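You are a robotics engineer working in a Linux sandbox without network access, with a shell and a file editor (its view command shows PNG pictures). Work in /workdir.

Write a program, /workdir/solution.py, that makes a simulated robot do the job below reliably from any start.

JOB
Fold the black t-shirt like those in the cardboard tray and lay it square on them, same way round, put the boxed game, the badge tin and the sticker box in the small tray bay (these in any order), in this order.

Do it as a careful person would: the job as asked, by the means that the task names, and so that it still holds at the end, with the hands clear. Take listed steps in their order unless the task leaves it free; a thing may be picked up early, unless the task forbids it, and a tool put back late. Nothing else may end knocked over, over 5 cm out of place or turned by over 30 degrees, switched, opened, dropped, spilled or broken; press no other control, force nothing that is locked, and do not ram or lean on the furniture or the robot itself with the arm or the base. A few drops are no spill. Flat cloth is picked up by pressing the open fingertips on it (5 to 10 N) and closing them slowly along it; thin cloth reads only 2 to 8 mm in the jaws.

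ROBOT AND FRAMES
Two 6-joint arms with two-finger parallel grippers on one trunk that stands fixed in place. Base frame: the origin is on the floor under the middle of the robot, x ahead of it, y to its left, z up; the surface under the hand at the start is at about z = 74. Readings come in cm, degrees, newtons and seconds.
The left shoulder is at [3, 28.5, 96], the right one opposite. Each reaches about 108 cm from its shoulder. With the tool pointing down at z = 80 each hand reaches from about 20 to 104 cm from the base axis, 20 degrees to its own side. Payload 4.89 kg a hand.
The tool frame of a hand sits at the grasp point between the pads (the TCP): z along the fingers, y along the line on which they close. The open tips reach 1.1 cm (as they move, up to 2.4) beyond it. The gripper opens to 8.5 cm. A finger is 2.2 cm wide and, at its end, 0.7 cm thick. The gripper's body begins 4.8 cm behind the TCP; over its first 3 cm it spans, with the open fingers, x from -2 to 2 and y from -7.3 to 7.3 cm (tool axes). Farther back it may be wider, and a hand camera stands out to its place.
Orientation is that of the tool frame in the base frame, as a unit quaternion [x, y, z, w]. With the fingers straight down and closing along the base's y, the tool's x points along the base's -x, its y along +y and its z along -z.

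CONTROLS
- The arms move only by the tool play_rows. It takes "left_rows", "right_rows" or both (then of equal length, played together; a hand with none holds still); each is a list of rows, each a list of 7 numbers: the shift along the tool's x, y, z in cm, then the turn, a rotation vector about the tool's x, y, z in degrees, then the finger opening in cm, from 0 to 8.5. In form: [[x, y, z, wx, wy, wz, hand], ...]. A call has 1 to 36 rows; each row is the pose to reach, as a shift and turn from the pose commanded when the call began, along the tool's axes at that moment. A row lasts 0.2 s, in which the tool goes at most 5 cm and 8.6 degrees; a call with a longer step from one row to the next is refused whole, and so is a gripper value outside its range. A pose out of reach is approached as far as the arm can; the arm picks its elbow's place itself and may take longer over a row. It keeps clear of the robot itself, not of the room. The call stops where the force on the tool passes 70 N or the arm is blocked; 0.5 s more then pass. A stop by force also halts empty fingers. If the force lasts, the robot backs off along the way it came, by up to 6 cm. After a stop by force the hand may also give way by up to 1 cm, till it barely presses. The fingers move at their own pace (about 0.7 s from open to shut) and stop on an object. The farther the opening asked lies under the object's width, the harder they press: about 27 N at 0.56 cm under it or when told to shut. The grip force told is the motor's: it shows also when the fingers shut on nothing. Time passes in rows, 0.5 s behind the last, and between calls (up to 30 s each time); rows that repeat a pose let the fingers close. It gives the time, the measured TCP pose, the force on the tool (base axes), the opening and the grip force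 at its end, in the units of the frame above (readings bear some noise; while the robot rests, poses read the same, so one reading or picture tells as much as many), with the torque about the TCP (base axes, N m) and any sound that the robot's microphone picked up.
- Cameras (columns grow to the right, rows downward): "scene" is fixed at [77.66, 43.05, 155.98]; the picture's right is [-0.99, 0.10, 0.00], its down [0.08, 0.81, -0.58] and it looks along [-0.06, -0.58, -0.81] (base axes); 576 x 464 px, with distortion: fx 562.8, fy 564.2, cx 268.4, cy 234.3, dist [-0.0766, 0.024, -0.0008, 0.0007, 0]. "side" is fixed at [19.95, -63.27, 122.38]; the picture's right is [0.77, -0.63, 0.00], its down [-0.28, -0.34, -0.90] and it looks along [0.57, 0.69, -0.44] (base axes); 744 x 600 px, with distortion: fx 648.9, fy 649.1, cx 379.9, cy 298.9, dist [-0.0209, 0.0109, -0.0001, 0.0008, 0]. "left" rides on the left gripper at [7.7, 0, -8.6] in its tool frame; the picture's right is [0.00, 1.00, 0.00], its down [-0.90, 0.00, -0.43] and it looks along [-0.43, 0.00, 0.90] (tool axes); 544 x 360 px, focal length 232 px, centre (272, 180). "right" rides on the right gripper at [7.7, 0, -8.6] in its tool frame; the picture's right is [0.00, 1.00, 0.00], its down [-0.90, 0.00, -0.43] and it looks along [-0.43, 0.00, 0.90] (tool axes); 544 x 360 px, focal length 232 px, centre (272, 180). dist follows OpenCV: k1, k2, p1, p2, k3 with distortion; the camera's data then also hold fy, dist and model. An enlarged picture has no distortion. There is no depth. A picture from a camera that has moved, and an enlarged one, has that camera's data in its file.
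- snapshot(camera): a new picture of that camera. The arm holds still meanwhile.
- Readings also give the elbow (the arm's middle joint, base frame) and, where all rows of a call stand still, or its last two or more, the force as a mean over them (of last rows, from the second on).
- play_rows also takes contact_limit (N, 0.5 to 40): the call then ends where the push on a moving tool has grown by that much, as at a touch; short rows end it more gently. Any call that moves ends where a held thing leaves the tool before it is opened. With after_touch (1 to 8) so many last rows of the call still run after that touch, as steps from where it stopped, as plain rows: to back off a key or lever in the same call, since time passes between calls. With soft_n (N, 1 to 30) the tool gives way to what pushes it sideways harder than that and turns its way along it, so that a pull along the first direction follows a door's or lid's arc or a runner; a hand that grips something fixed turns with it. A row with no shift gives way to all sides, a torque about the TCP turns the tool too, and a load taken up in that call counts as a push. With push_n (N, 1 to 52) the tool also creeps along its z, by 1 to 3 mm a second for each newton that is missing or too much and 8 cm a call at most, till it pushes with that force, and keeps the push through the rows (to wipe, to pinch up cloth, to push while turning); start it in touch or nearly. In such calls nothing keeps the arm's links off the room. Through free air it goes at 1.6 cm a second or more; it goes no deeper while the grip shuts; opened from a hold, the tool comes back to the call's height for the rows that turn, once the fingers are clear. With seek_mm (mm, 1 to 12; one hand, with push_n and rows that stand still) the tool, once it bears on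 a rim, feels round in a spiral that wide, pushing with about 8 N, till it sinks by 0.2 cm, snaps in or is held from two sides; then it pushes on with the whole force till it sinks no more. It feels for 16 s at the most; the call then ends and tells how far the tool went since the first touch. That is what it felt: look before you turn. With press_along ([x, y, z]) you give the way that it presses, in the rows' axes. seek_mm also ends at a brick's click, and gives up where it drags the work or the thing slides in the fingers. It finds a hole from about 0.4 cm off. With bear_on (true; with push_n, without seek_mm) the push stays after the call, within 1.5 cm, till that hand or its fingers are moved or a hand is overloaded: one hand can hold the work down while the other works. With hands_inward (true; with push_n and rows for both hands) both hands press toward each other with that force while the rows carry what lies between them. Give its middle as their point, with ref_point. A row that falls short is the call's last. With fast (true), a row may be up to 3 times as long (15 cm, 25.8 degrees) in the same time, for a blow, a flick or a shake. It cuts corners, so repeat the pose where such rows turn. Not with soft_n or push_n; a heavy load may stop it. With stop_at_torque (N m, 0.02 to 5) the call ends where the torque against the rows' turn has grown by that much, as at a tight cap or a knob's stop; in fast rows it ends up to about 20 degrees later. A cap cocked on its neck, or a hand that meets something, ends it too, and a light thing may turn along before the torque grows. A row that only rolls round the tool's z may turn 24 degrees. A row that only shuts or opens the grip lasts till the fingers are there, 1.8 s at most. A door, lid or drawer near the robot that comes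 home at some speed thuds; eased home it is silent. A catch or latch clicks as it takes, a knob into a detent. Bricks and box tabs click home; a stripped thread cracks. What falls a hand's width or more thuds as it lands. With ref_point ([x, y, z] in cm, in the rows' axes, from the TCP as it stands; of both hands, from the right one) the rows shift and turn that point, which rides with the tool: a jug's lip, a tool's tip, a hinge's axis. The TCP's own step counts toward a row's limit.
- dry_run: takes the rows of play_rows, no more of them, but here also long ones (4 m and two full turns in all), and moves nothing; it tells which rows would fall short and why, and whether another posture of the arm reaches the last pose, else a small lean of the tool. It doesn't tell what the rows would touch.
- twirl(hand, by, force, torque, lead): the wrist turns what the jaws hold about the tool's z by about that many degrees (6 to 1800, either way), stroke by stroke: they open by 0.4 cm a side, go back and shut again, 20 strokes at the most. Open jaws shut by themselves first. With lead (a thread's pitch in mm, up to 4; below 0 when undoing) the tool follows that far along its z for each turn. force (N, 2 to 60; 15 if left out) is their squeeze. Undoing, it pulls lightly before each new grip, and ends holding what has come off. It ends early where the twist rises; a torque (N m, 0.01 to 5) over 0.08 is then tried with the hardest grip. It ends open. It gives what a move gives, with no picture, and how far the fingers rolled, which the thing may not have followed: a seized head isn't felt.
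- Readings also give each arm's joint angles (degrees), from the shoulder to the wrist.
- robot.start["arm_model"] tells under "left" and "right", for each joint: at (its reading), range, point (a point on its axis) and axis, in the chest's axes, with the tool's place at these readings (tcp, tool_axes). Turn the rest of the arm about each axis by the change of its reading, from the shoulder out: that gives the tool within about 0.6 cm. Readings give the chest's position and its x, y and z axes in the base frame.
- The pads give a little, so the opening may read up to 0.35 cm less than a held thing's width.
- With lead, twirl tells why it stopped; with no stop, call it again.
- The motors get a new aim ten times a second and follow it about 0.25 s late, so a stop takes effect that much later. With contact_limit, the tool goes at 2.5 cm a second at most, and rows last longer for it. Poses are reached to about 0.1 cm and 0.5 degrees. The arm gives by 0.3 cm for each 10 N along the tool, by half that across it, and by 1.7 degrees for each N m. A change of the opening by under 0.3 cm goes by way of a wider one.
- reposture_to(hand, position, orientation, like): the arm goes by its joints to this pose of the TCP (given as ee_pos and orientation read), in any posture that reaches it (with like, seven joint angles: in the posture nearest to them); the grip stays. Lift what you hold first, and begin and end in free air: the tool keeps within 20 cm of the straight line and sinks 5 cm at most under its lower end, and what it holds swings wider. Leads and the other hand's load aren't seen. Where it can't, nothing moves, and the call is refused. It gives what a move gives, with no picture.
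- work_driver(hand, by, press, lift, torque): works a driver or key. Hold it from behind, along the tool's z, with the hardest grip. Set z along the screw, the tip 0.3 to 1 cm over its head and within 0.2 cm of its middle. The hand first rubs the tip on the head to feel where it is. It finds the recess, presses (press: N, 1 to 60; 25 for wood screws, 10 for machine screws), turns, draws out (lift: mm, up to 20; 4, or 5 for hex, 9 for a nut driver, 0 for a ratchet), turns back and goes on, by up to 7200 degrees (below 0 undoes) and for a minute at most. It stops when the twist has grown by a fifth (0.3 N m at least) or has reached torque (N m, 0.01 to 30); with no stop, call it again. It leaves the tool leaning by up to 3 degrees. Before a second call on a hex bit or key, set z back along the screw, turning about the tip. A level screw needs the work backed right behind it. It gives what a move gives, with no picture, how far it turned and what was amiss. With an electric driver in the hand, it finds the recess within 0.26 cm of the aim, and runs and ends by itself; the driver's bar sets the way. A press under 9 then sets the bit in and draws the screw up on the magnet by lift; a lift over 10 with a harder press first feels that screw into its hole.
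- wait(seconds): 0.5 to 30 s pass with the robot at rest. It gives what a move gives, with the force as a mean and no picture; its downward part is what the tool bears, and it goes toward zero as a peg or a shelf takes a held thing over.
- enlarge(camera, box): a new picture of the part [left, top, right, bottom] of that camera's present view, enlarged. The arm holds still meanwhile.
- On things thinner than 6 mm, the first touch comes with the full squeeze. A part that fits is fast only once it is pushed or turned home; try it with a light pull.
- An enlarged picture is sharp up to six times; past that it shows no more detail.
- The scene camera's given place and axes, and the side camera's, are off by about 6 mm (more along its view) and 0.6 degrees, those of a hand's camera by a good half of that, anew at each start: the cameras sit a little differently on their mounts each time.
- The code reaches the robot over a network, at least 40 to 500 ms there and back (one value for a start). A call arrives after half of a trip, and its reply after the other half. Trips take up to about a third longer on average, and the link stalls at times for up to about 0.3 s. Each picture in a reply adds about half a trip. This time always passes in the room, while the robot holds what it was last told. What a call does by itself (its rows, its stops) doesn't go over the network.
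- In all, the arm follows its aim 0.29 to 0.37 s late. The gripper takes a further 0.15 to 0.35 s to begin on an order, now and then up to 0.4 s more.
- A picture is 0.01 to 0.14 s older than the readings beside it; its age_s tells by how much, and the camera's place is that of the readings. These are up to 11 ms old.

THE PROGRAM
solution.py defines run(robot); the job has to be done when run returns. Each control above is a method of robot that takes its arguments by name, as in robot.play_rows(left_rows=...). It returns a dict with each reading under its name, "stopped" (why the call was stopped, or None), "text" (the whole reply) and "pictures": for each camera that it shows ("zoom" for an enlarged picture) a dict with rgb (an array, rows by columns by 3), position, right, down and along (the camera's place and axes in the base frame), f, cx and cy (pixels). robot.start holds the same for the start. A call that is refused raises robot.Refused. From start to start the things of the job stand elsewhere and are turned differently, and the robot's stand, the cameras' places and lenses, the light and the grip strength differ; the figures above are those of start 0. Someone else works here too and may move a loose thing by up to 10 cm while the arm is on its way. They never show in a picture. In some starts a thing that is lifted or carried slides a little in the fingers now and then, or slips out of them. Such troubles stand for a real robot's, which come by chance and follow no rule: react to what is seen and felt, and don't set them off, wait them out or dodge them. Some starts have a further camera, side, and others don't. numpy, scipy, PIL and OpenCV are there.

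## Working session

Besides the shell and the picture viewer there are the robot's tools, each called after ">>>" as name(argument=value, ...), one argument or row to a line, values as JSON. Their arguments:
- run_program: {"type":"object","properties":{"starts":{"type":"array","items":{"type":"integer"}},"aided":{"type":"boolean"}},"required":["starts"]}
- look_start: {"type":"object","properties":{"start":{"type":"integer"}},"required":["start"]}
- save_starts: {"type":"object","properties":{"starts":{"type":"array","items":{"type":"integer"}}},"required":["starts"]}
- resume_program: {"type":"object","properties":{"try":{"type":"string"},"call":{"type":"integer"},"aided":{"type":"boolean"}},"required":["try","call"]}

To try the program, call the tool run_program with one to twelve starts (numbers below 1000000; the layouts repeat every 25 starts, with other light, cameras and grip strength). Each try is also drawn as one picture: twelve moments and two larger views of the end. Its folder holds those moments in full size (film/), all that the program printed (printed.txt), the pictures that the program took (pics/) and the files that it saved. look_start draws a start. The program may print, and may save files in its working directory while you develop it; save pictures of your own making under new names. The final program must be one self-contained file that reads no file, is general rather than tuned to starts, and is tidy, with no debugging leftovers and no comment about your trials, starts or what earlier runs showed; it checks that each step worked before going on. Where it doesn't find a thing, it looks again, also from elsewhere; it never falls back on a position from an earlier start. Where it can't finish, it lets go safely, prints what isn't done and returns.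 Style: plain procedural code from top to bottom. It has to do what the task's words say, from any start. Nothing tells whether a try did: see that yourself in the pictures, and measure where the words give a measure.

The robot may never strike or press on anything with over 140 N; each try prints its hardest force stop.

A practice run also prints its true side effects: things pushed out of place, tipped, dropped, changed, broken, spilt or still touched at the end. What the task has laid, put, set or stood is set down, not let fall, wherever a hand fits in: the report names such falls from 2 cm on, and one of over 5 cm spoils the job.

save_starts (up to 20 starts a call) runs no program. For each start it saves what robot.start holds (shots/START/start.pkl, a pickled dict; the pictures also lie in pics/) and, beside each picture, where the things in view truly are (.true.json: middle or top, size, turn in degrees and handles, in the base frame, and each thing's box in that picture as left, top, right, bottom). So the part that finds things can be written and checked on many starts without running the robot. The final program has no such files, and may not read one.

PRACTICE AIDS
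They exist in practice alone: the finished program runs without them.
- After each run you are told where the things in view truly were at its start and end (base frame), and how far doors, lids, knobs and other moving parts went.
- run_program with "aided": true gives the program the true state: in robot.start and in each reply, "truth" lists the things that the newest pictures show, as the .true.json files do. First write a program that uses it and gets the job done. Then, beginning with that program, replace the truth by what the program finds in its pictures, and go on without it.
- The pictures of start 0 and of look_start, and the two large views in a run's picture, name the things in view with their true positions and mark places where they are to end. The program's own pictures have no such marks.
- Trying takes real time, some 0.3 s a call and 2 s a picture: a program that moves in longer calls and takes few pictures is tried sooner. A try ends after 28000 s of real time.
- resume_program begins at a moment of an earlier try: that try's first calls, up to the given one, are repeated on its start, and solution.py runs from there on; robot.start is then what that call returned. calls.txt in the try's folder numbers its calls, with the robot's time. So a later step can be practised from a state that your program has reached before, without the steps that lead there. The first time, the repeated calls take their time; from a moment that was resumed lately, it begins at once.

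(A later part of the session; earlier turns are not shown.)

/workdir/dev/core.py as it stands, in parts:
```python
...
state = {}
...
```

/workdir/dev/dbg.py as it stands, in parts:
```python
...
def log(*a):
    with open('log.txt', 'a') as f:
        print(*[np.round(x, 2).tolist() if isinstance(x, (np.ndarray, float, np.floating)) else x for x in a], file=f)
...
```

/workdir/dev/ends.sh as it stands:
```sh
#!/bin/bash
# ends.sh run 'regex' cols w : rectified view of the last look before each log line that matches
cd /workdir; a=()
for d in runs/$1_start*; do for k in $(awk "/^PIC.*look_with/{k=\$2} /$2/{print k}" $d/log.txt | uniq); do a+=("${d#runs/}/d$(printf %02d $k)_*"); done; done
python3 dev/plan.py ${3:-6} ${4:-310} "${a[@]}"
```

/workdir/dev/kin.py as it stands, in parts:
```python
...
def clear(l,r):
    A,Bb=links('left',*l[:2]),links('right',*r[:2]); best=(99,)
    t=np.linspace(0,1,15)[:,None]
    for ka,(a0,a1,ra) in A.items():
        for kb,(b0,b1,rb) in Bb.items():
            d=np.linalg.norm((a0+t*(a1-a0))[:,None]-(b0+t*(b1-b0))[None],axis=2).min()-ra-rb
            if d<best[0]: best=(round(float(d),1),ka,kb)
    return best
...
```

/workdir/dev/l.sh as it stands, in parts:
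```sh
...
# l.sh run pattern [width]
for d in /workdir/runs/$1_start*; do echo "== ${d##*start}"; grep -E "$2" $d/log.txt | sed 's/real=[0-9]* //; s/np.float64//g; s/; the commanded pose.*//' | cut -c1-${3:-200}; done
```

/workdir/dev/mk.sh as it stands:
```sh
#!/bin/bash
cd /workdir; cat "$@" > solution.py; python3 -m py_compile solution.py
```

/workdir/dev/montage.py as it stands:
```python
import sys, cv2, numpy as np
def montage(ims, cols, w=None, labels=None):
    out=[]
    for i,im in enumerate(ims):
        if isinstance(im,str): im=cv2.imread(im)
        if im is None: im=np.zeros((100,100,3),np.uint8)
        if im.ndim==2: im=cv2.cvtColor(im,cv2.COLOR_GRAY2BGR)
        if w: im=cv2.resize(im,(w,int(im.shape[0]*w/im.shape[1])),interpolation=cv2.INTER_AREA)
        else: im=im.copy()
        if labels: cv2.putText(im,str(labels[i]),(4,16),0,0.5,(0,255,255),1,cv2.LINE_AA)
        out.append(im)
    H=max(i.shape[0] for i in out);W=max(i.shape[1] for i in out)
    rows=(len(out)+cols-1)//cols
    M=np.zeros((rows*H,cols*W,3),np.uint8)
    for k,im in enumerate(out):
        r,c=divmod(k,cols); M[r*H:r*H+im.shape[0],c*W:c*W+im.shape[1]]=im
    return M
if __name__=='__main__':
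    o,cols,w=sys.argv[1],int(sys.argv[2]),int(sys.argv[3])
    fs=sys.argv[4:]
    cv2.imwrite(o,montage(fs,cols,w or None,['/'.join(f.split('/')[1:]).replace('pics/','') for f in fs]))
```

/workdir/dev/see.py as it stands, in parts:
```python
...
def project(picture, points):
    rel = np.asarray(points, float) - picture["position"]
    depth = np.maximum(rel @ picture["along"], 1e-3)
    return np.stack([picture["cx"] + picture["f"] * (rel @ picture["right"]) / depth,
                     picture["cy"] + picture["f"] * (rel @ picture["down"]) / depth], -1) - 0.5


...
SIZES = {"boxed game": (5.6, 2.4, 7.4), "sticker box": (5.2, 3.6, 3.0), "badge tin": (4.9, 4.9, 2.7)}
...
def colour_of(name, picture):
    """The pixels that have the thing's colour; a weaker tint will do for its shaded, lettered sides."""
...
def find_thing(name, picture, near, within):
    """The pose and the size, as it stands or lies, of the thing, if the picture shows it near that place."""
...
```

View /workdir/view/out.png

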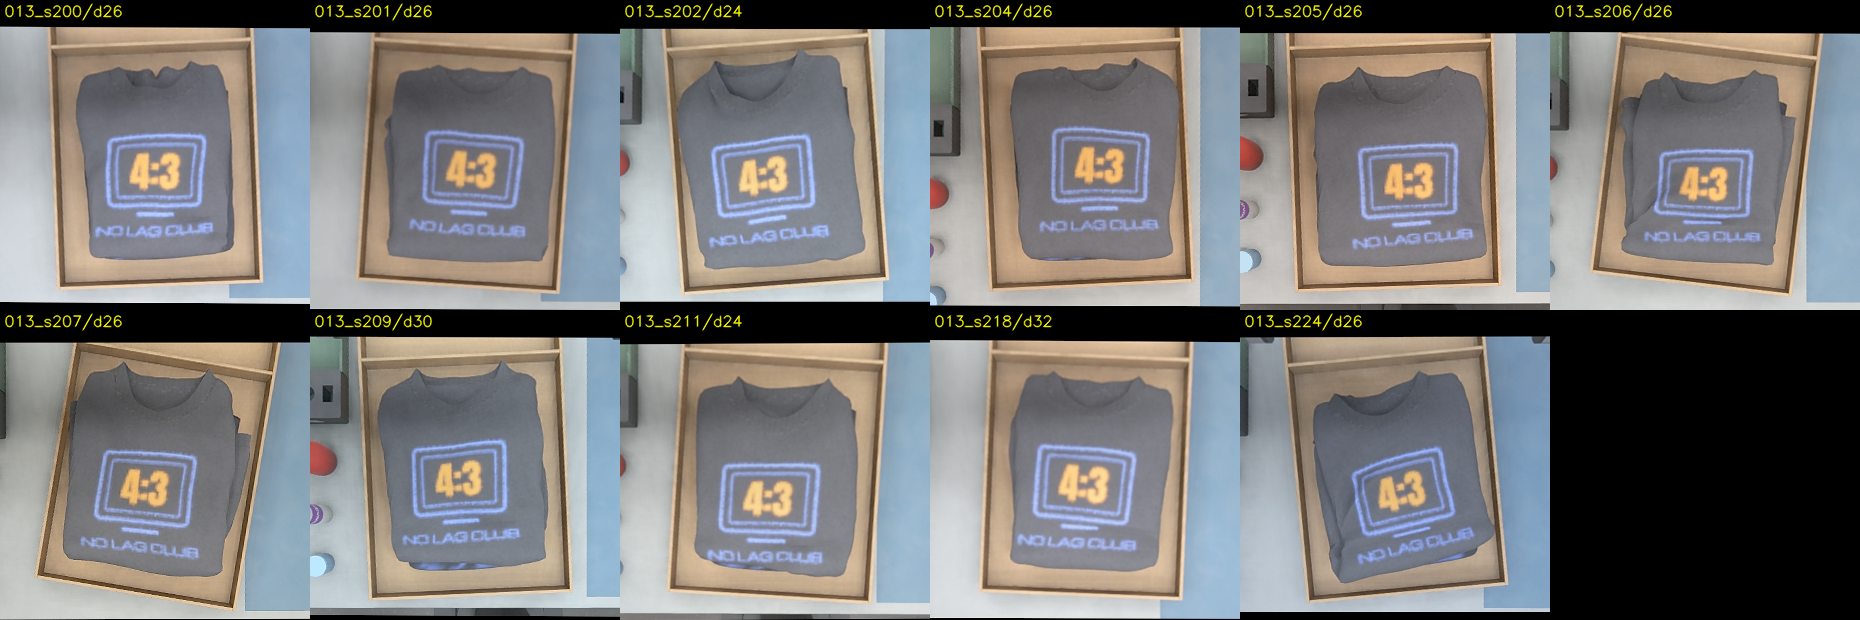

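```bash
cd /workdir && dev/ends.sh 013 '^far end left 4' 11 170; cp view/out.png view/o1.png; dev/ends.sh 013 '^flat' 11 170; python3 -c "
import cv2,numpy as np
cv2.imwrite('view/out.png',np.vstack([cv2.imread('view/out.png'),cv2.imread('view/o1.png')]))"; grep -h "^bare" runs/013_*/log.txt | sort | uniq -c | sort -k3 -n | tail -8; grep -A7 "^fold 1" runs/013_start209/log.txt | sed 's/real=[0-9]* //' | grep -v "PIC\|go_to" | cut -c1-140 | head -20; grep -E "^flat|^lay |^dry|^hem" runs/013_start218/log.txt | cut -c1-150; grep -h "^flat" runs/013_*/log.txt; grep -h "^dry" runs/013_*/log.txt | sort | uniq -c; grep -h -o -E "(stopped in|out of reach|sound|heard).*" runs/013_*/log.txt | sed 's/[0-9.]\+/N/g' | cut -c1-150| sort | uniq -c
```

```text
    143 bare 0.0
      1 bare 0.19
fold 1 [11.5, 20.5] [11.5, -3.9]
bare 0.0
[pinch] t=98.2 n=3 r:[37.7, -10.8, 1.0] e0.2 F[1.4, 1.1, 0.3] w3.52 g0.1 
[pinch] t=101.1 n=10 r:[37.8, -12.2, 0.4] e0.5 F[-0.8, 3.4, 6.6] w0.01 g30.4 
[let_go] t=104.5 n=5 r:[38.3, -12.4, 8.0] e0.2 F[0.4, -0.6, -0.2] w3.49 g0.1 
--
fold 1 [11.0, 19.5] [11.0, -2.9]
bare 0.0
[pinch] t=110.7 n=3 r:[37.2, -11.5, 1.0] e0.5 F[-0.2, -0.1, -0.3] w3.52 g0.1 
[pinch] t=113.8 n=10 r:[37.2, -12.9, 0.4] e0.5 F[-1.3, 1.9, 5.3] w0.0 g29.6 
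[let_go] t=116.6 n=5 r:[37.8, -13.2, 7.9] e0.3 F[-0.4, 0.3, -0.4] w3.48 g0.1 
--
fold 1 [12.0, 19.8] [12.0, -3.2]
bare 0.0
[pinch] t=123.1 n=3 r:[38.2, -11.7, 1.1] e0.1 F[0.1, -0.2, -0.1] w3.5 g0.0 
[pinch] t=127.0 n=10 r:[38.2, -13.2, 0.2] e0.7 F[-0.9, 0.6, 5.3] w0.21 g36.7 
[carry] t=130.6 n=14 r:[38.9, -36.2, 1.1] e0.1 F[-0.1, 1.7, 3.5] w0.21 g37.1 
[let_go] t=133.2 n=5 r:[39.4, -37.8, 8.7] e0.1 F[0.2, -0.3, -0.4] w2.47 g0.1 
--
fold 1 [39.0, 8.7] [40.78, 3.0]
dry every row is in reach
hem [51.45, -15.43, -87.23] 15.31 0.43 945.69
lay [38.3, -16.76] [64.77, -15.48] 26.5 [25.25, -32.88, 0.0] -92.77
hem [69.92, -33.03, 178.19] 15.71 0.31 1379.19
flat [26.68, -34.12, 1.44] 43.25 0.17 15.6 1379.19 3.23
flat [27.85, -43.51, 7.45] 42.56 0.17 15.3 1339.56 -0.35
flat [26.27, -31.56, -0.89] 43.62 0.19 15.4 1416.88 0.64
flat [23.18, -42.05, 2.12] 44.23 0.36 14.8 1362.88 -2.05
flat [33.76, -24.67, -0.16] 43.19 0.25 15.3 1373.69 0.47
flat [25.32, -31.64, -0.24] 43.72 0.19 15.8 1385.81 -0.8
flat [23.55, -34.1, 1.31] 42.17 0.17 15.0 1317.69 -2.75
flat [26.44, -43.37, 4.13] 43.95 0.22 14.2 1378.25 0.43
flat [26.85, -33.41, 1.63] 43.28 0.24 15.0 1352.5 -1.1
flat [25.51, -38.25, 6.27] 43.85 0.28 14.9 1381.69 0.01
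flat [26.68, -34.12, 1.44] 43.25 0.17 15.6 1379.19 3.23
flat [29.87, -45.4, 6.73] 41.98 0.17 11.8 1264.44 6.86
flat [24.71, -45.09, 9.74] 43.58 0.48 14.3 1405.12 -0.4
flat [26.56, -42.43, 6.68] 42.99 0.13 15.8 1406.19 -0.82
     12 dry every row is in reach
      1 out of reach, approached as far as the arm can: row N (row N: the arm would meet the robot's body; short by N cm and N degrees)
     27 stopped in row N (left hand): the force on the tool changed by as much as was asked; the commanded pose now lies on the row's line, as far along as th
     12 stopped in row N (right hand): the force on the tool changed by as much as was asked; the commanded pose now lies on the row's line, as far along as t
```

View /workdir/view/out.png

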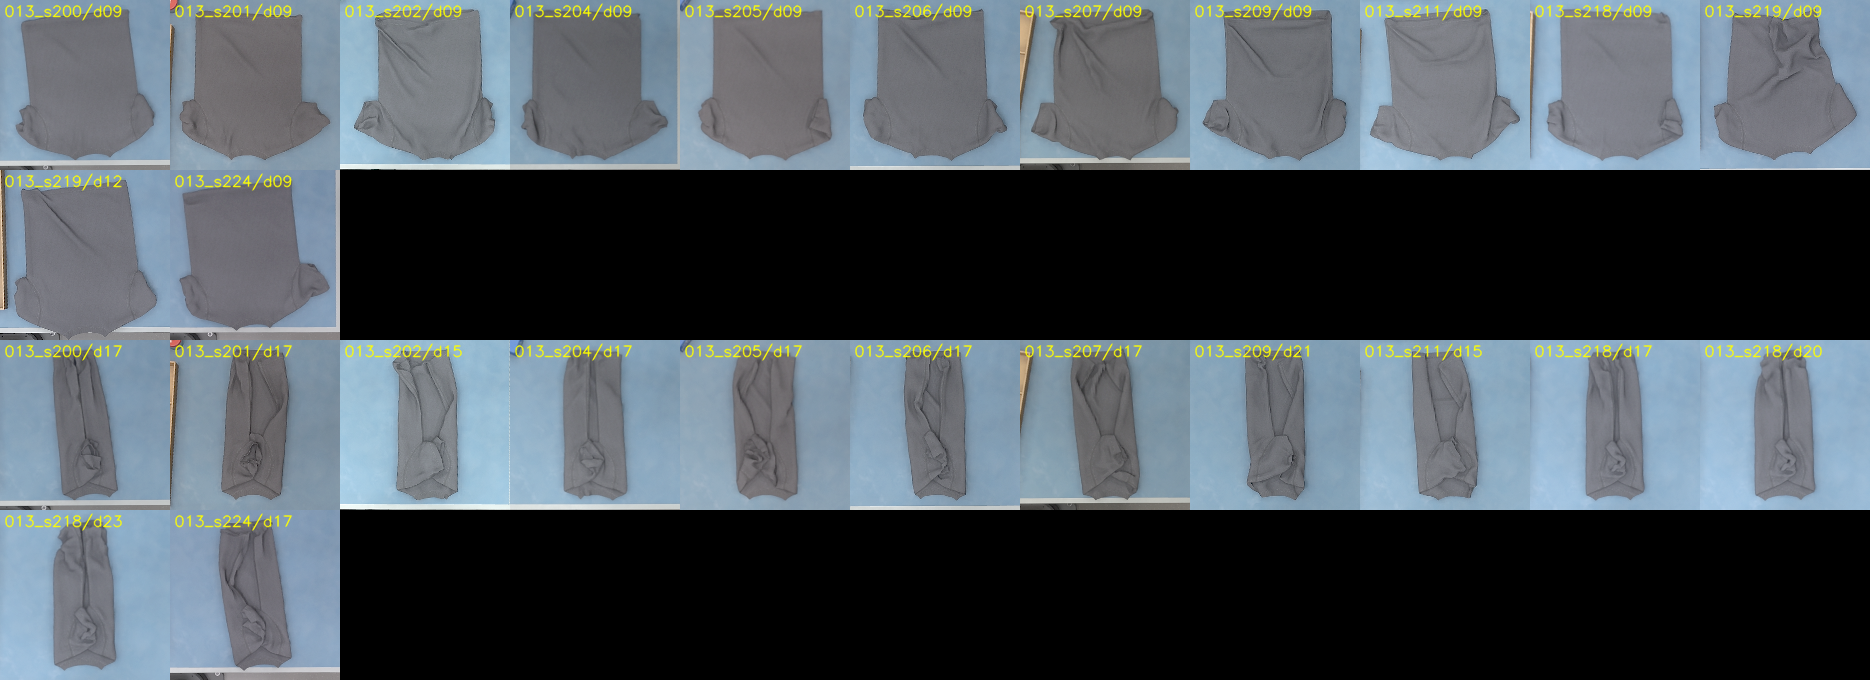

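```bash
cd /workdir && grep -A9 "^far end left" runs/013_start218/log.txt | sed 's/real=[0-9]* //' | grep -E "far end|n=10|n=4" | grep -v go_to | cut -c1-170; grep -B1 -A1 "robot's body" runs/013_*/log.txt | cut -c10-210; grep -A12 "^lay " runs/013_start219/log.txt | grep -E "lay|n=10|carry|let_go" | sed 's/real=[0-9]* //'| cut -c1-170; echo hem pinches; for d in runs/013_*; do grep -A8 "^lay " $d/log.txt | grep "pinch.*n=10" | grep -o "w[0-9.]* g[0-9.]*" | tr '\n' ' '; echo -n "| "; done; echo; echo far end;  for d in runs/013_*; do grep -A9 "^far end left" $d/log.txt | grep "pinch.*n=10" | grep -o "w[0-9.]* g[0-9]*" | tr '\n' ' '; echo -n "| "; done; echo; grep -h "^load" runs/013_*/log.txt | awk '{printf "%s ", $(NF-1)}'; echo; for d in runs/013_*; do echo -n "${d##*start}:$(grep -c '^plan' $d/log.txt) "; done; python3 dev/plan.py 4 400 '013_start218/d17*' '013_start218/d2[03]*' '013_start209/d13*'
```

```text
far end left 43.1 5.9 7.2 [40.4, 5.95] 6.0
far end right 43.7 5.9 7.2 [41.1, -7.25] 3.0
[pinch] t=151.2 n=10 l:[67.4, -27.1, 0.4] e0.6 F[2.5, 1.6, 5.7] w0.0 g23.7 r:[68.1, -40.1, 0.3] e0.3 F[2.7, 0.0, 6.5] w0.44 g5.6 
[pinch] t=153.4 n=4 r:[68.1, -40.1, 0.3] e0.2 F[0.1, -0.3, 2.5] w0.44 g5.8 
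far end left 41.7 5.0 7.5 [38.3, 5.35] 6.0
far end right 41.3 5.0 7.5 [38.0, -7.85] 3.0
[pinch] t=170.5 n=10 l:[65.0, -28.1, 0.3] e0.2 F[2.6, 0.0, 7.2] w0.43 g30.2 r:[65.1, -41.1, 0.3] e0.2 F[1.9, 0.4, 5.8] w0.0 g23.9 
far end left 40.1 4.8 7.4 [36.1, 5.3] 3.0
far end right 40.0 4.8 7.4 [36.0, -7.9] 3.0
[pinch] t=188.2 n=10 l:[62.8, -27.9, 0.3] e0.2 F[3.3, 0.2, 6.6] w0.47 g29.6 r:[63.2, -41.2, 0.2] e0.3 F[2.6, -0.2, 5.1] w0.41 g8.4 
[pinch] t=190.9 n=4 r:[63.1, -41.2, 0.2] e0.2 F[1.7, -0.8, 2.4] w0.32 g29.7 
far end left 11.1 8.5 7.9 [7.8, 6.9] 3.0
far end right 10.9 8.5 7.9 [7.6, -6.3] 3.0
[pinch] t=213.5 n=10 l:[46.9, -27.5, 0.6] e0.2 F[3.4, -0.4, 5.7] w0.66 g18.2 r:[46.9, -40.6, 0.7] e0.2 F[2.9, 1.1, 6.5] w0.67 g29.5 
start205/log.txt-[carry] t=188.8 real=1188 n=16 l:[28.5, 17.4, 6.0] e0.2 F[2.6, -0.7, 3.2] w0.74 g20.8 r:[29.2, 2.5, 6.1] e0.2 F[-0.4, -0.2, 0.7] w0.7 g25.3 
start205/log.txt:[let_go] t=191.2 real=1210 n=6 l:[27.7, 17.2, 6.3] e7.8 F[0.4, 0.1, 0.5] w3.54 g0.0 r:[27.5, 2.5, 6.3] e7.6 F[-0.1, -0.2, 0.0] w3.47 g0.0 left hand out of reach, approached as far as t
start205/log.txt-[go_to] t=193.5 real=1217 n=7 l:[39.9, 10.4, 32.8] e0.2 F[0.0, 0.2, -0.1] w8.54 g0.1 r:[44.0, -34.9, 36.4] e0.5 F[-0.2, 0.5, -0.9] w8.53 g0.1 
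lay [40.06, -26.75] [67.16, -26.18] 27.11 [24.75, -42.5, 6.0] -85.22
[pinch] t=54.7 n=10 l:[40.1, -26.9, 0.3] e0.5 F[-0.4, -2.7, 6.0] w0.23 g24.0 r:[67.0, -26.5, 0.2] e0.4 F[-1.3, -3.2, 6.4] w0.28 g11.9 
[carry] t=62.4 n=23 l:[23.8, -28.7, 47.5] e0.7 F[0.2, 0.4, -0.4] w0.23 g23.0 r:[26.3, -56.3, 48.2] e0.3 F[0.7, 0.3, 0.9] w0.24 g30.6 
[carry] t=68.1 n=20 l:[65.4, -24.4, 0.9] e0.5 F[0.0, -0.1, -0.6] w0.23 g23.3 r:[68.5, -51.5, 0.8] e0.4 F[-0.5, -0.9, 0.2] w0.24 g30.9 
[let_go] t=71.2 n=5 l:[66.6, -24.2, 8.7] e0.4 F[-0.2, 0.1, -0.2] w3.03 g0.1 r:[69.5, -51.6, 8.4] e0.2 F[-0.5, -0.6, -0.6] w3.06 g0.0 
lay [71.28, -30.18] [72.32, -50.16] 20.0 [24.75, -42.5, 6.0] 3.02
[pinch] t=86.2 n=10 l:[71.2, -30.6, 0.7] e0.3 F[-2.9, 0.3, 7.4] w0.25 g30.9 r:[73.1, -50.4, 0.2] e0.2 F[-1.4, -1.4, 6.0] w0.21 g25.1 
[carry] t=91.0 n=20 l:[23.4, -32.2, 47.2] e0.9 F[-0.4, -0.3, -0.5] w0.25 g30.9 r:[25.6, -52.9, 47.7] e0.5 F[-0.6, -0.2, -0.5] w0.21 g24.6 
[lay_by_hem] t=94.1 n=11 l:[23.5, -29.5, 48.3] e0.3 F[0.2, -0.5, -0.7] w0.25 g30.9 r:[26.3, -55.7, 48.0] e0.2 F[1.4, 0.6, 0.8] w0.21 g25.2 
[carry] t=98.9 n=20 l:[65.9, -25.1, 1.0] e0.2 F[0.5, -1.1, 0.0] w0.25 g30.9 r:[68.4, -50.8, 0.5] e0.6 F[-1.0, -0.9, -0.5] w0.18 g24.4 
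[let_go] t=101.5 n=5 l:[66.8, -24.8, 8.6] e0.1 F[-0.3, 0.5, 0.3] w3.04 g0.0 r:[69.3, -50.9, 8.2] e0.3 F[0.3, -0.2, -0.5] w2.96 g0.1 
hem pinches
w0.45 g3.3 w0.68 g3.4 | w0.6 g2.8 w0.64 g3.6 | w0.62 g3.4 w0.28 g9.1 | w0.25 g40.2 w0.22 g40.5 | w0.27 g34.8 w0.23 g35.0 | w0.5 g6.8 w0.25 g32.2 | w0.21 g33.2 w0.28 g14.4 | w0.55 g4.9 w0.33 g4.3 | w0.18 g24.2 w0.31 g8.9 | w0.26 g9.3 w0.23 g29.8 | w0.23 g24.0 w0.28 g11.9 w0.25 g30.9 w0.21 g25.1 | w0.55 g8.0 w0.5 g4.8 | 
far end
w0.24 g21 w0.16 g20 w0.73 g13 w0.66 g12 | w0.2 g25 w0.32 g6 w0.71 g22 w0.81 g18 | w0.16 g26 w0.3 g5 w0.73 g23 w0.63 g14 | w0.28 g43 w0.28 g43 w0.5 g43 w0.57 g43 | w0.24 g34 w0.39 g12 w0.77 g22 w0.7 g25 | w0.46 g35 w0.46 g21 w0.78 g26 w0.66 g30 | w0.28 g37 w0.36 g4 w0.67 g18 w0.51 g37 | w0.32 g14 w0.25 g14 w0.43 g37 w0.65 g21 | w0.2 g25 w0.35 g8 w0.75 g16 w0.82 g24 | w0.0 g23 w0.44 g5 w0.43 g30 w0.0 g23 w0.47 g29 w0.41 g8 w0.66 g18 w0.67 g29 | | w0.43 g4 w0.3 g36 w0.75 g23 w0.71 g20 | 
0.4 0.5 -0.1 -0.9 -1.1 1.1 0.9 -0.3 0.5 0.3 1.0 0.7 0.3 0.2 -0.3 1.0 0.1 0.0 -0.6 0.3 1.8 0.5 -0.4 1.1 0.5 0.5 0.3 1.4 -0.5 0.3 -0.4 0.5 0.4 
200:3 201:3 202:3 204:3 205:3 206:3 207:3 209:3 211:3 218:3 219:0 224:3 
```

View /workdir/view/out.png

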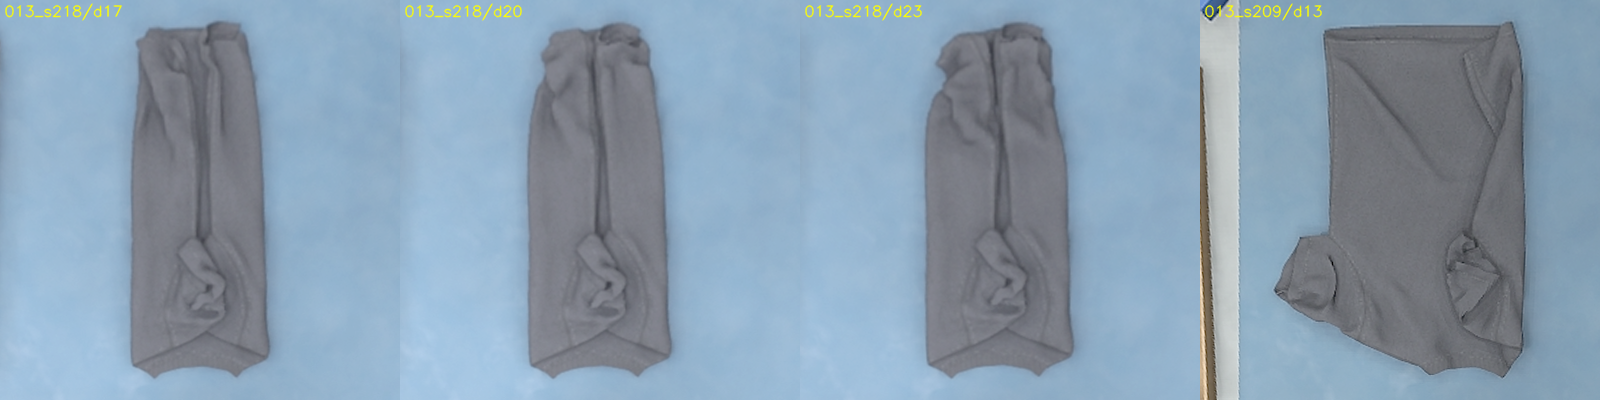

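```bash
cd /workdir && python3 - <<'EOF'
import glob,json,re,pickle,numpy as np
for d in sorted(glob.glob('runs/013_*')+glob.glob('runs/009_*')+glob.glob('runs/008_*')):
    s=int(d.split('start')[1]); T={}
    for f in glob.glob(f'shots/{s%25}/pics/*.true.json'):
        j=json.load(open(f)); 
        for t in (j if isinstance(j,list) else j.get('things',[])): T[t['name']]=t.get('centre')
    L=open(d+'/log.txt').read(); o=[]
    for n in ('boxed game','sticker box','badge tin'):
        m=re.search('^'+n+r'.*TRUE (\[[^]]*\])',L,re.M)
        if m and n in T: o.append(round(float(np.linalg.norm(np.array(eval(m[1]))-T[n])),1))
    if o and max(o)>0.1: print(d,o)
EOF
cat runs/013_start211/printed.txt | head; grep -A22 "^plan boxed" runs/013_start201/log.txt | sed 's/real=[0-9]* //; s/; the commanded.*//' | cut -c1-190
```

```text
plan boxed game 3.91 left 414.77 0 5.6 [61.45, 10.63] -93.82
[go_to] t=213.5 n=14 l:[75.6, 14.8, 11.5] e0.1 F[0.5, -0.5, 0.4] w8.5 g0.1 
PIC 33 pick_up
boxed game (0.48, [76.5, 15.5, 144.9], 7.4) (0.48, [77.0, 16.1, 143.9], 5.6) (0.59, [77.9, 17.2, 54.9], 2.4) TRUE [75.9, 14.8, 77.7] 145.0
[pick_up] t=215.7 n=2 l:[76.5, 15.5, 9.4] e0.1 F[0.2, 0.8, -0.7] w7.8 g0.1 
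[pick_up] t=218.3 n=9 l:[76.5, 15.5, 5.2] e0.0 F[0.2, -0.6, 0.0] w7.8 g0.1 
[pick_up] t=222.7 n=3 l:[76.5, 15.5, 4.6] e0.1 F[0.6, -0.2, 2.3] w5.53 g26.1 
[pick_up] t=223.9 n=2 l:[76.5, 15.5, 6.0] e0.1 F[-0.4, 0.7, -0.5] w5.53 g25.8 
load boxed game -0.9 0.9
[carry] t=231.6 n=26 l:[61.4, 10.7, 8.6] e0.1 F[0.4, 0.7, 0.0] w5.53 g25.8 
[lower] t=235.1 n=27 l:[61.5, 10.7, 5.0] e4.4 F[0.0, 0.5, 1.5] w5.53 g25.6 stopped in row 14 (left hand): the force on the tool changed by as much as was asked
[let_go] t=237.5 n=5 l:[61.4, 10.6, 12.9] e0.1 F[-0.2, -0.7, -0.3] w7.29 g0.0 
[go_to] t=239.8 n=7 l:[65.1, 2.4, 35.8] e0.1 F[0.3, 0.5, 0.2] w8.54 g0.1 
PIC 34 look_with
boxed game (0.29, [62.2, 12.0, 175.0], 7.4) (0.53, [62.5, 12.3, 177.9], 5.6) (0.88, [62.9, 12.8, 93.2], 2.4) TRUE [61.5, 11.6, 78.1] -4.0
sticker box (0.13, [79.1, 7.0, 26.9], 3.0) (0.24, [78.4, 6.8, 122.1], 5.2) (0.3, [78.9, 6.9, 32.3], 3.6) TRUE [78.6, 7.2, 75.5] 27.0
badge tin (0.06, [72.9, -8.9, 112.3], 2.7) TRUE [72.6, -8.8, 75.3] 176.0
[go_to] t=243.1 n=11 l:[74.1, 4.2, 24.0] e0.1 F[0.0, 0.0, 0.1] w8.54 g0.0 
PIC 35 look_down_on
sticker box (0.07, [78.5, 7.2, 26.4], 3.0) (0.22, [78.5, 7.2, 26.2], 3.6) (0.4, [78.6, 7.2, 116.5], 5.2) TRUE [78.6, 7.2, 75.5] 27.0
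plan sticker box 11.34 right 26.44 0 3.6 [60.95, 3.14] 86.18
[go_to] t=247.8 n=11 l:[44.6, 31.7, 35.8] e0.2 F[-0.2, -0.5, -0.6] w8.54 g0.1 r:[78.5, 7.1, 9.9] e0.1 F[-0.9, -0.7, -0.7] w8.53 g0.1 
PIC 37 pick_up
```

```bash
cd /workdir && cat > dev/t5.py <<'EOF'
# item detection statistics on dumped pictures
import sys,glob,pickle,numpy as np,collections
sys.path.insert(0,'/workdir/dev'); from montage import montage
for f in ('core','see'): exec(open(f'/workdir/dev/{f}.py').read())
out=[]; log=lambda *a: out.append(a); dbg_true=lambda n:''
from multiprocessing import Pool
def one(d):
    R=[]; L=open(d+'/log.txt').read().split('\n')
    for i,l in enumerate(L):
        if l.startswith('PIC'): k,fn=l.split()[1:]
        for n in SIZES:
            if l.startswith(n) and 'TRUE' in l:
                f=f'{d}/d{int(k):02d}_{fn}.pkl'; p=pickle.load(open(f,'rb')); state.update(mat=p['mat'],tray=p['tray']); t=p['truth'][n]; c=np.array(t['centre'])
                out.clear(); r=find_thing(n,p,c[:2],14); m=out[0][1][0] if len(out[0])>2 else 9
                R.append((fn,n,m,np.linalg.norm(r[0][:2]-c[:2]) if r else 9, bool(r) and r[1]==SIZES[n],f,c))
    return R
R=sum(Pool(8).map(one,sorted(sum([glob.glob('/workdir/runs/'+p) for p in sys.argv[1:]],[]))),[])
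G=collections.defaultdict(list)
for r in R: G[r[:2]].append(r)
for k,v in sorted(G.items()): print(k,len(v),'miss',np.round(np.percentile([r[2] for r in v],[50,90,100]),2),'err',np.round(np.percentile([r[3] for r in v],[50,90,100]),2),'wrong size',sum(not r[4] for r in v))
ims=[];L=[]
for r in sorted(R,key=lambda r:-r[2]-(not r[4]))[:16]:
    p=pickle.load(open(r[5],'rb')); im=np.ascontiguousarray(p['rgb'][...,::-1]); m=colour_of(r[1],p).astype(np.uint8)
    c=project(p,r[6]); s=int(7*p['f']/((r[6]-p['position'])@p['along']))
    im=cv2.resize(cv2.getRectSubPix(im,(2*s,2*s),tuple(c)),(230,230)); m=cv2.resize(cv2.getRectSubPix(m*255,(2*s,2*s),tuple(c)),(230,230))>127
    cv2.drawContours(im,cv2.findContours(m.astype(np.uint8),cv2.RETR_LIST,cv2.CHAIN_APPROX_NONE)[0],-1,(255,0,255),1); ims.append(im); L.append(r[5].split('start')[1][:7]+f' {r[2]} {r[3]:.1f}')
cv2.imwrite('/workdir/view/out.png',montage(ims,8,None,L))
EOF
python3 dev/t5.py '013_*' '009_*'
```

```text
('look_down_on', 'badge tin') 15 miss [0.03 0.04 0.05] err [0.31 0.52 0.7 ] wrong size 0
('look_down_on', 'boxed game') 15 miss [0.08 0.09 0.11] err [0.3  0.61 0.65] wrong size 0
('look_down_on', 'sticker box') 15 miss [0.07 0.1  0.12] err [0.22 0.45 0.54] wrong size 0
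('look_with', 'badge tin') 60 miss [0.05 0.08 0.08] err [0.38 0.84 1.03] wrong size 0
('look_with', 'boxed game') 60 miss [0.22 0.3  0.36] err [0.44 0.96 1.25] wrong size 0
('look_with', 'sticker box') 60 miss [0.14 0.18 0.19] err [0.39 0.74 0.95] wrong size 0
('pick_up', 'badge tin') 15 miss [0.04 0.06 0.08] err [0.3  0.49 0.55] wrong size 0
('pick_up', 'boxed game') 15 miss [0.33 0.42 0.48] err [0.45 0.87 1.65] wrong size 1
('pick_up', 'sticker box') 15 miss [0.08 0.16 0.21] err [0.28 0.53 0.84] wrong size 0
```

View /workdir/view/out.png

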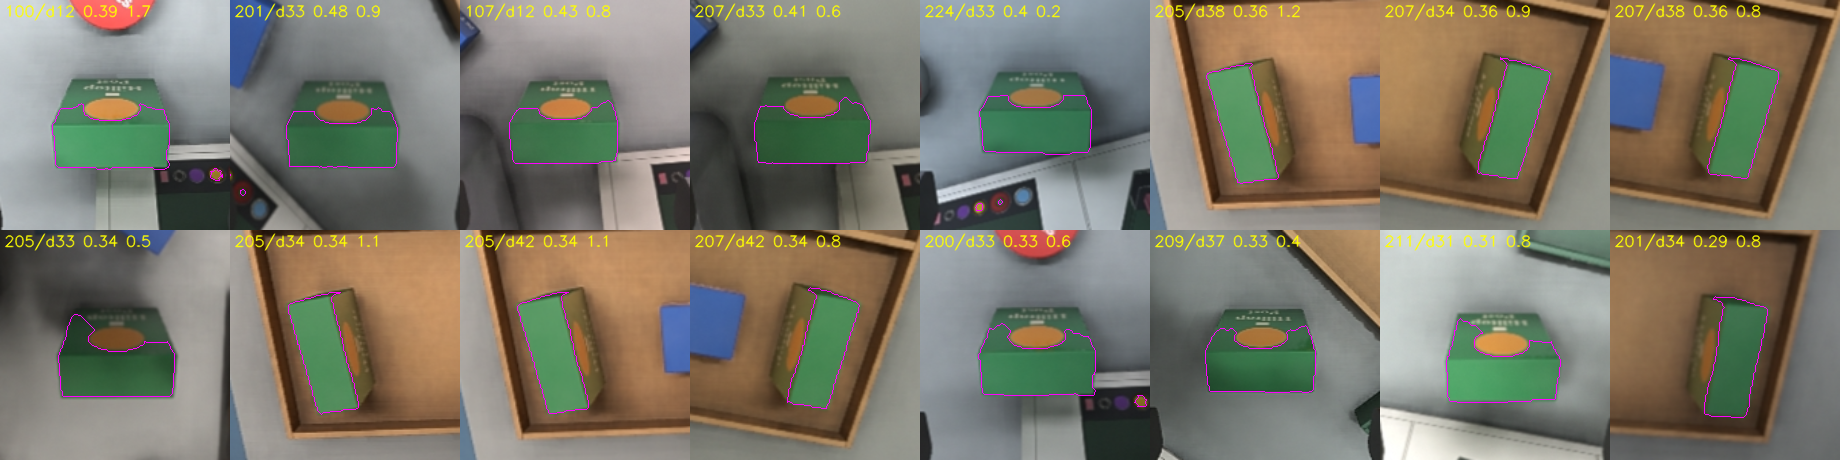

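```bash
cd /workdir && cat dev/b.sh && wc -l dev/core.py dev/dbg.py dev/see.py dev/act.py && cat dev/core.py dev/dbg.py
```

```text
#!/bin/bash
cd /workdir; dev/mk.sh dev/core.py dev/dbg.py dev/see.py dev/act.py "$@"
  247 dev/core.py
   50 dev/dbg.py
  343 dev/see.py
  664 dev/act.py
 1304 total
import itertools

import cv2
import numpy as np
from scipy import ndimage, optimize
from scipy.spatial.transform import Rotation as Rot

HANDS = ("left", "right")
SIDES = {"left": 1, "right": -1}
AHEAD, LEFT = 0, 90
TABLE = 74.0
state = {}


class Trouble(Exception):
    """A step that cannot be finished."""


# ---------------------------------------------------------------- geometry

def unit(v):
    v = np.asarray(v, float)
    return v / max(np.linalg.norm(v), 1e-9)


def heading(v):
    return float(np.degrees(np.arctan2(v[1], v[0])))


def towards(angle):
    return np.array([np.cos(np.radians(angle)), np.sin(np.radians(angle))])


def left_of(v):
    return np.array([-v[1], v[0]])


def wrap(angle, period=360.0):
    return (angle + period / 2) % period - period / 2


def at(xy, height):
    """The point that lies this high over a place on the table."""
    return np.array([xy[0], xy[1], TABLE + height])


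def placed(points, pose):
    """Points given along and to the left of a pose (x, y, heading), as places on the table."""
    along = towards(pose[2])
    return np.asarray(pose[:2]) + np.asarray(points, float) @ np.array([along, left_of(along)])


def seen_from(places, pose):
    """Places on the table, as points along and to the left of a pose."""
    along = towards(pose[2])
    return (np.asarray(places, float) - pose[:2]) @ np.array([along, left_of(along)]).T


def tilted(lean, lean_to):
    """The turn that makes fingers which point down lean towards the heading lean_to."""
    return Rot.from_rotvec(-np.radians(lean) * np.append(left_of(towards(lean_to)), 0.0))


def tool(yaw=0.0, lean=0.0, lean_to=0.0):
    """Fingers down, turned by yaw and then leaned."""
    return tilted(lean, lean_to) * Rot.from_euler("z", yaw, degrees=True) * Rot.from_quat([0, 1, 0, 0])


def lean_of(turn):
    return float(np.degrees(np.arccos(np.clip(-turn.apply([0, 0, 1])[2], -1, 1))))


def tip_length(opening):
    """How far the fingertips reach beyond the TCP."""
    return float(np.interp(opening, [0, 2, 3, 4, 5, 6, 7, 8.5], [2.4, 2.36, 2.29, 2.18, 2.03, 1.83, 1.58, 1.1]))


def tip_pose(point, turn, opening):
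    """The waypoint (TCP, orientation, opening) that has the middle of the fingertips at the point."""
    return np.asarray(point, float) - turn.apply([0, 0, tip_length(opening)]), turn, opening


def arm_at(hand, place, turn):
    """For a TCP pose: the stretch from shoulder to wrist in cm, and the angle of the last joint."""
    along, across = turn.apply([0, 0, 1]), turn.apply([1, 0, 0])
    wrist = place - 24.2 * along - state["base"][hand]
    out = towards(heading(wrist) + SIDES[hand] * np.degrees(np.arcsin(min(1.0, 13.4 / np.linalg.norm(wrist[:2])))))
    normal = np.append(left_of(out), 0.0)
    link = unit(np.cross(along, normal))
    joint = wrist - 10.0 * link
    roll = np.degrees(np.arctan2(np.cross(across, link) @ along, -across @ link))
    return float(np.hypot(joint[:2] @ out, joint[2])), float(roll)


def outward(hand, point):
    """The heading from an arm's base to a point."""
    return heading(np.asarray(point)[:2] - state["base"][hand][:2])


def reaching_tool(hand, point, yaw, least=0):
    """The tool at this yaw, leaned away from the arm's base just enough for its tips to reach the point."""
    for lean in range(least, 66, 3):
        turn = tool(yaw, lean, outward(hand, point))
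        if arm_at(hand, *tip_pose(point, turn, 0)[:2])[0] < 78.5:
            break
    return turn


# ---------------------------------------------------------------- moving

def note(reply):
    if "left_ee_pos" in reply:
        state["now"] = reply
    dbg_note(reply)  #DBG
    return reply


def place_of(hand):
    return np.array(state["now"][hand + "_ee_pos"], float)


def turn_of(hand):
    return Rot.from_quat(state["now"][hand + "_orientation"])


def width_of(hand):
    return state["now"][hand + "_width"]


def tips_of(hand):
    return place_of(hand) + turn_of(hand).apply([0, 0, tip_length(width_of(hand))])


def here(hand, shift=(0, 0, 0), opening=None):
    """The waypoint where the hand is now, shifted along the base axes."""
    return place_of(hand) + shift, turn_of(hand), state["grip"][hand] if opening is None else opening


def drawn_back(hand, height):
    """The shift that raises a hand by so much; a leaning one also goes back along its lean."""
    return height * np.append(-turn_of(hand).apply([0, 0, 1])[:2], 1)


def lean_and_yaw(hand, place, turn):
    """An orientation as a tilt vector and a yaw; the yaw is counted the way round that the wrist can go."""
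    along = turn.apply([0, 0, 1])
    tilt = unit(np.cross([0, 0, -1], along)) * np.arccos(np.clip(-along[2], -1, 1))
    yaw = heading((Rot.from_rotvec(-tilt) * turn).apply([-1, 0, 0]))
    rough = outward(hand, place) - arm_at(hand, place, turn)[1]
    return np.append(tilt, np.radians(rough + wrap(yaw - rough)))


def poses_along(routes, step, swing):
    """For each hand, the poses that lead through its waypoints in such steps of way and turn, the hands in step."""
    poses = {hand: [] for hand in routes}
    last = {hand: here(hand) for hand in routes}
    for leg in zip(*routes.values()):
        goal = dict(zip(routes, leg))
        angles = {hand: (lean_and_yaw(hand, *last[hand][:2]), lean_and_yaw(hand, *goal[hand][:2])) for hand in routes}
        count = 1
        for hand, (first, second) in angles.items():
            count = max(count, np.linalg.norm(goal[hand][0] - last[hand][0]) / step,
                        1.1 * np.degrees(np.linalg.norm(second - first)) / swing)
        count = int(np.ceil(count))
        for hand, (first, second) in angles.items():
            for part in np.arange(1, count + 1) / count:
                mix = first + part * (second - first)
                poses[hand].append((last[hand][0] + part * (goal[hand][0] - last[hand][0]),
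                                    Rot.from_rotvec(mix[:3]) * tool(np.degrees(mix[3])), goal[hand][2]))
        last = goal
    return poses


def rows_for(hand, poses):
    back = turn_of(hand).inv()
    return [[*map(float, back.apply(place - place_of(hand))), *map(float, (back * turn).as_rotvec(degrees=True)),
             float(opening)] for place, turn, opening in poses]


def move(robot, routes, step=4.6, swing=7.8, **options):
    """Takes each hand of routes through its waypoints; gives why it stopped, or None."""
    poses = poses_along(routes, step, swing)
    for begin in range(0, max(map(len, poses.values())), 36):
        rows = {hand + "_rows": rows_for(hand, poses[hand][begin:begin + 36]) for hand in routes}
        state["grip"].update({hand: rows[hand + "_rows"][-1][6] for hand in routes})
        stopped = note(robot.play_rows(**rows, **options))["stopped"]
        dbg_move(rows, options, {h: poses[h][begin:begin + 36][-1] for h in routes})  #DBG
        if stopped:
            return stopped
    return None


def travel(robot, routes):
    """A brisk move of empty hands through free air."""
    return move(robot, routes, step=9.0, swing=18.0, fast=True)


def within_reach(robot, routes):
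    rows = {hand + "_rows": rows_for(hand, poses[:36]) for hand, poses in poses_along(routes, 12.0, 24.0).items()}
    log('dry', robot.dry_run(**rows)["text"][:200])  #DBG
    return "fall short" not in robot.dry_run(**rows)["text"]


def arrived(hand, waypoint, within=1.5):
    return np.linalg.norm(place_of(hand) - waypoint[0]) < within \
        and np.degrees((turn_of(hand).inv() * waypoint[1]).magnitude()) < 4 * within


def go_to(robot, goals):
    """Takes empty hands up clear of the table's things and to their goals; one by one if they hinder each other."""
    routes = {hand: [here(hand, drawn_back(hand, max(0, TABLE + 14 - tips_of(hand)[2]))), goal]
              for hand, goal in goals.items() if not arrived(hand, goal) or state["grip"][hand] != goal[2]}
    if routes:
        travel(robot, routes)
    for hand in 2 * list(routes):
        if not arrived(hand, goals[hand], 4.0) and tips_of(hand)[2] > TABLE + 9:
            travel(robot, {hand: [goals[hand]]})


def holds(hand):
    return state["grip"][hand] == 0 and width_of(hand) > 0.07


def carry(robot, routes, step=3.5):
    """A move with something in the jaws, which has to be there still at its end."""
    stopped = move(robot, routes, step)
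    if not all(holds(hand) for hand in routes):
        raise Trouble("it slipped out of the fingers")
    if stopped or not all(arrived(hand, route[-1], 4.0) for hand, route in routes.items()):
        raise Trouble("the arm did not get there")


def let_go(robot, aways, opening):
    """Opens the jaws, draws each hand aside by its shift and lifts it."""
    move(robot, {hand: [here(hand, (0, 0, 0), opening), here(hand, (0, 0, 0.1), opening),
                        here(hand, (*away, 0.2), opening), here(hand, (*away, 3), opening),
                        here(hand, drawn_back(hand, 4.5) + (*away, 3), opening)] for hand, away in aways.items()})


def set_up(robot):
    state.clear()
    note(robot.start)
    chest = np.array(robot.start["chest position"], float)
    state["base"] = {hand: chest + robot.start["arm_model"][hand]["point"][0] for hand in HANDS}
    state["grip"] = {hand: 8.5 for hand in HANDS}
    state["white"] = {hand: white_of(robot.start["pictures"][hand]) for hand in HANDS}


import time as _time, pickle as _pickle, sys as _sys
_D = {'t0': _time.time(), 'n': 0, 'k': 0}
CAP = 100
def log(*a):
    with open('log.txt', 'a') as f:
        print(*[np.round(x, 2).tolist() if isinstance(x, (np.ndarray, float, np.floating)) else x for x in a], file=f)
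def dbg_note(r):
    if 'left_ee_pos' in r: _D.setdefault('p0', r['left_ee_pos'][0] + 7 * r['left_ee_pos'][1])
    if r.get('truth'):
        for t in r['truth']:
            if t['name'] == 'folded black t-shirt' and t['centre'][2] < 76.5: continue
            _D[t['name']] = t
def dbg_move(rows, options, goals):
    r = state['now']
    f = _sys._getframe(2)
    if f.f_code.co_name == 'travel': f = f.f_back
    keys = ('t:', 'left_', 'right_', 'chest', 'left joints', 'right joints', 'truth')
    extra = ' | '.join(l for l in r['text'].split('\n') if not l.startswith(keys))
    log(f"[{f.f_code.co_name}] t={r['t']} real={_time.time()-_D['t0']:.0f} n={len(next(iter(rows.values())))}",
        *[f"{h[0]}:{np.round(tips_of(h)-[0,0,74],1).tolist()} e{np.linalg.norm(place_of(h)-goals[h][0]):.1f} F{r[h+'_ft_force']} w{r[h+'_width']} g{r[h+'_finger_force']}" for h in goals], extra[:300])
def dbg_shirt():
    t = _D.get('black t-shirt')
    if t: log('   TRUE', t['own_corners'], t['neck'], t['lies_open'], t['top_z'])
def dbg_snap(robot, name, point=None, radius=30, cams=('scene', 'side')):
    for c in cams:
        try: r = robot.snapshot(camera=c)
        except robot.Refused: continue
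        dbg_note(r)
        dbg_save(name + '_' + c, r['pictures'][c]['rgb'])
    dbg_shirt()
def dbg_save(name, rgb):
    _D['k'] += 1
    cv2.imwrite(f"d{_D['k']:02d}_{name}.png", (rgb[..., ::-1] if rgb.ndim == 3 else rgb).astype(np.uint8))
def dbg_dump(obj):
    _D['k'] += 1
    f = _sys._getframe(2)
    if f.f_code.co_name == 'look_at_shirt': f = f.f_back
    _pickle.dump(dict(obj, mat=state.get('mat'), tray=state.get('tray'), truth={k: v for k, v in _D.items() if isinstance(v, dict)}), open(f"d{_D['k']:02d}_{f.f_code.co_name}.pkl", 'wb'))
    log('PIC', _D['k'], f.f_code.co_name)
def dbg_true(name):
    t = _D.get(name)
    return f"TRUE {t['centre']} {t['yaw']}" if t else ''
def VAR(k, *values):
    if 'seed' not in _D:
        import os
        _D['seed'] = int(abs(_D.get('p0', 0)) * 100)
    v = values[np.random.RandomState(_D['seed'] * 31 + k).randint(len(values))]
    if ('v', k) not in _D: _D[('v', k)] = 1; log('VAR', k, v)
    return v
```

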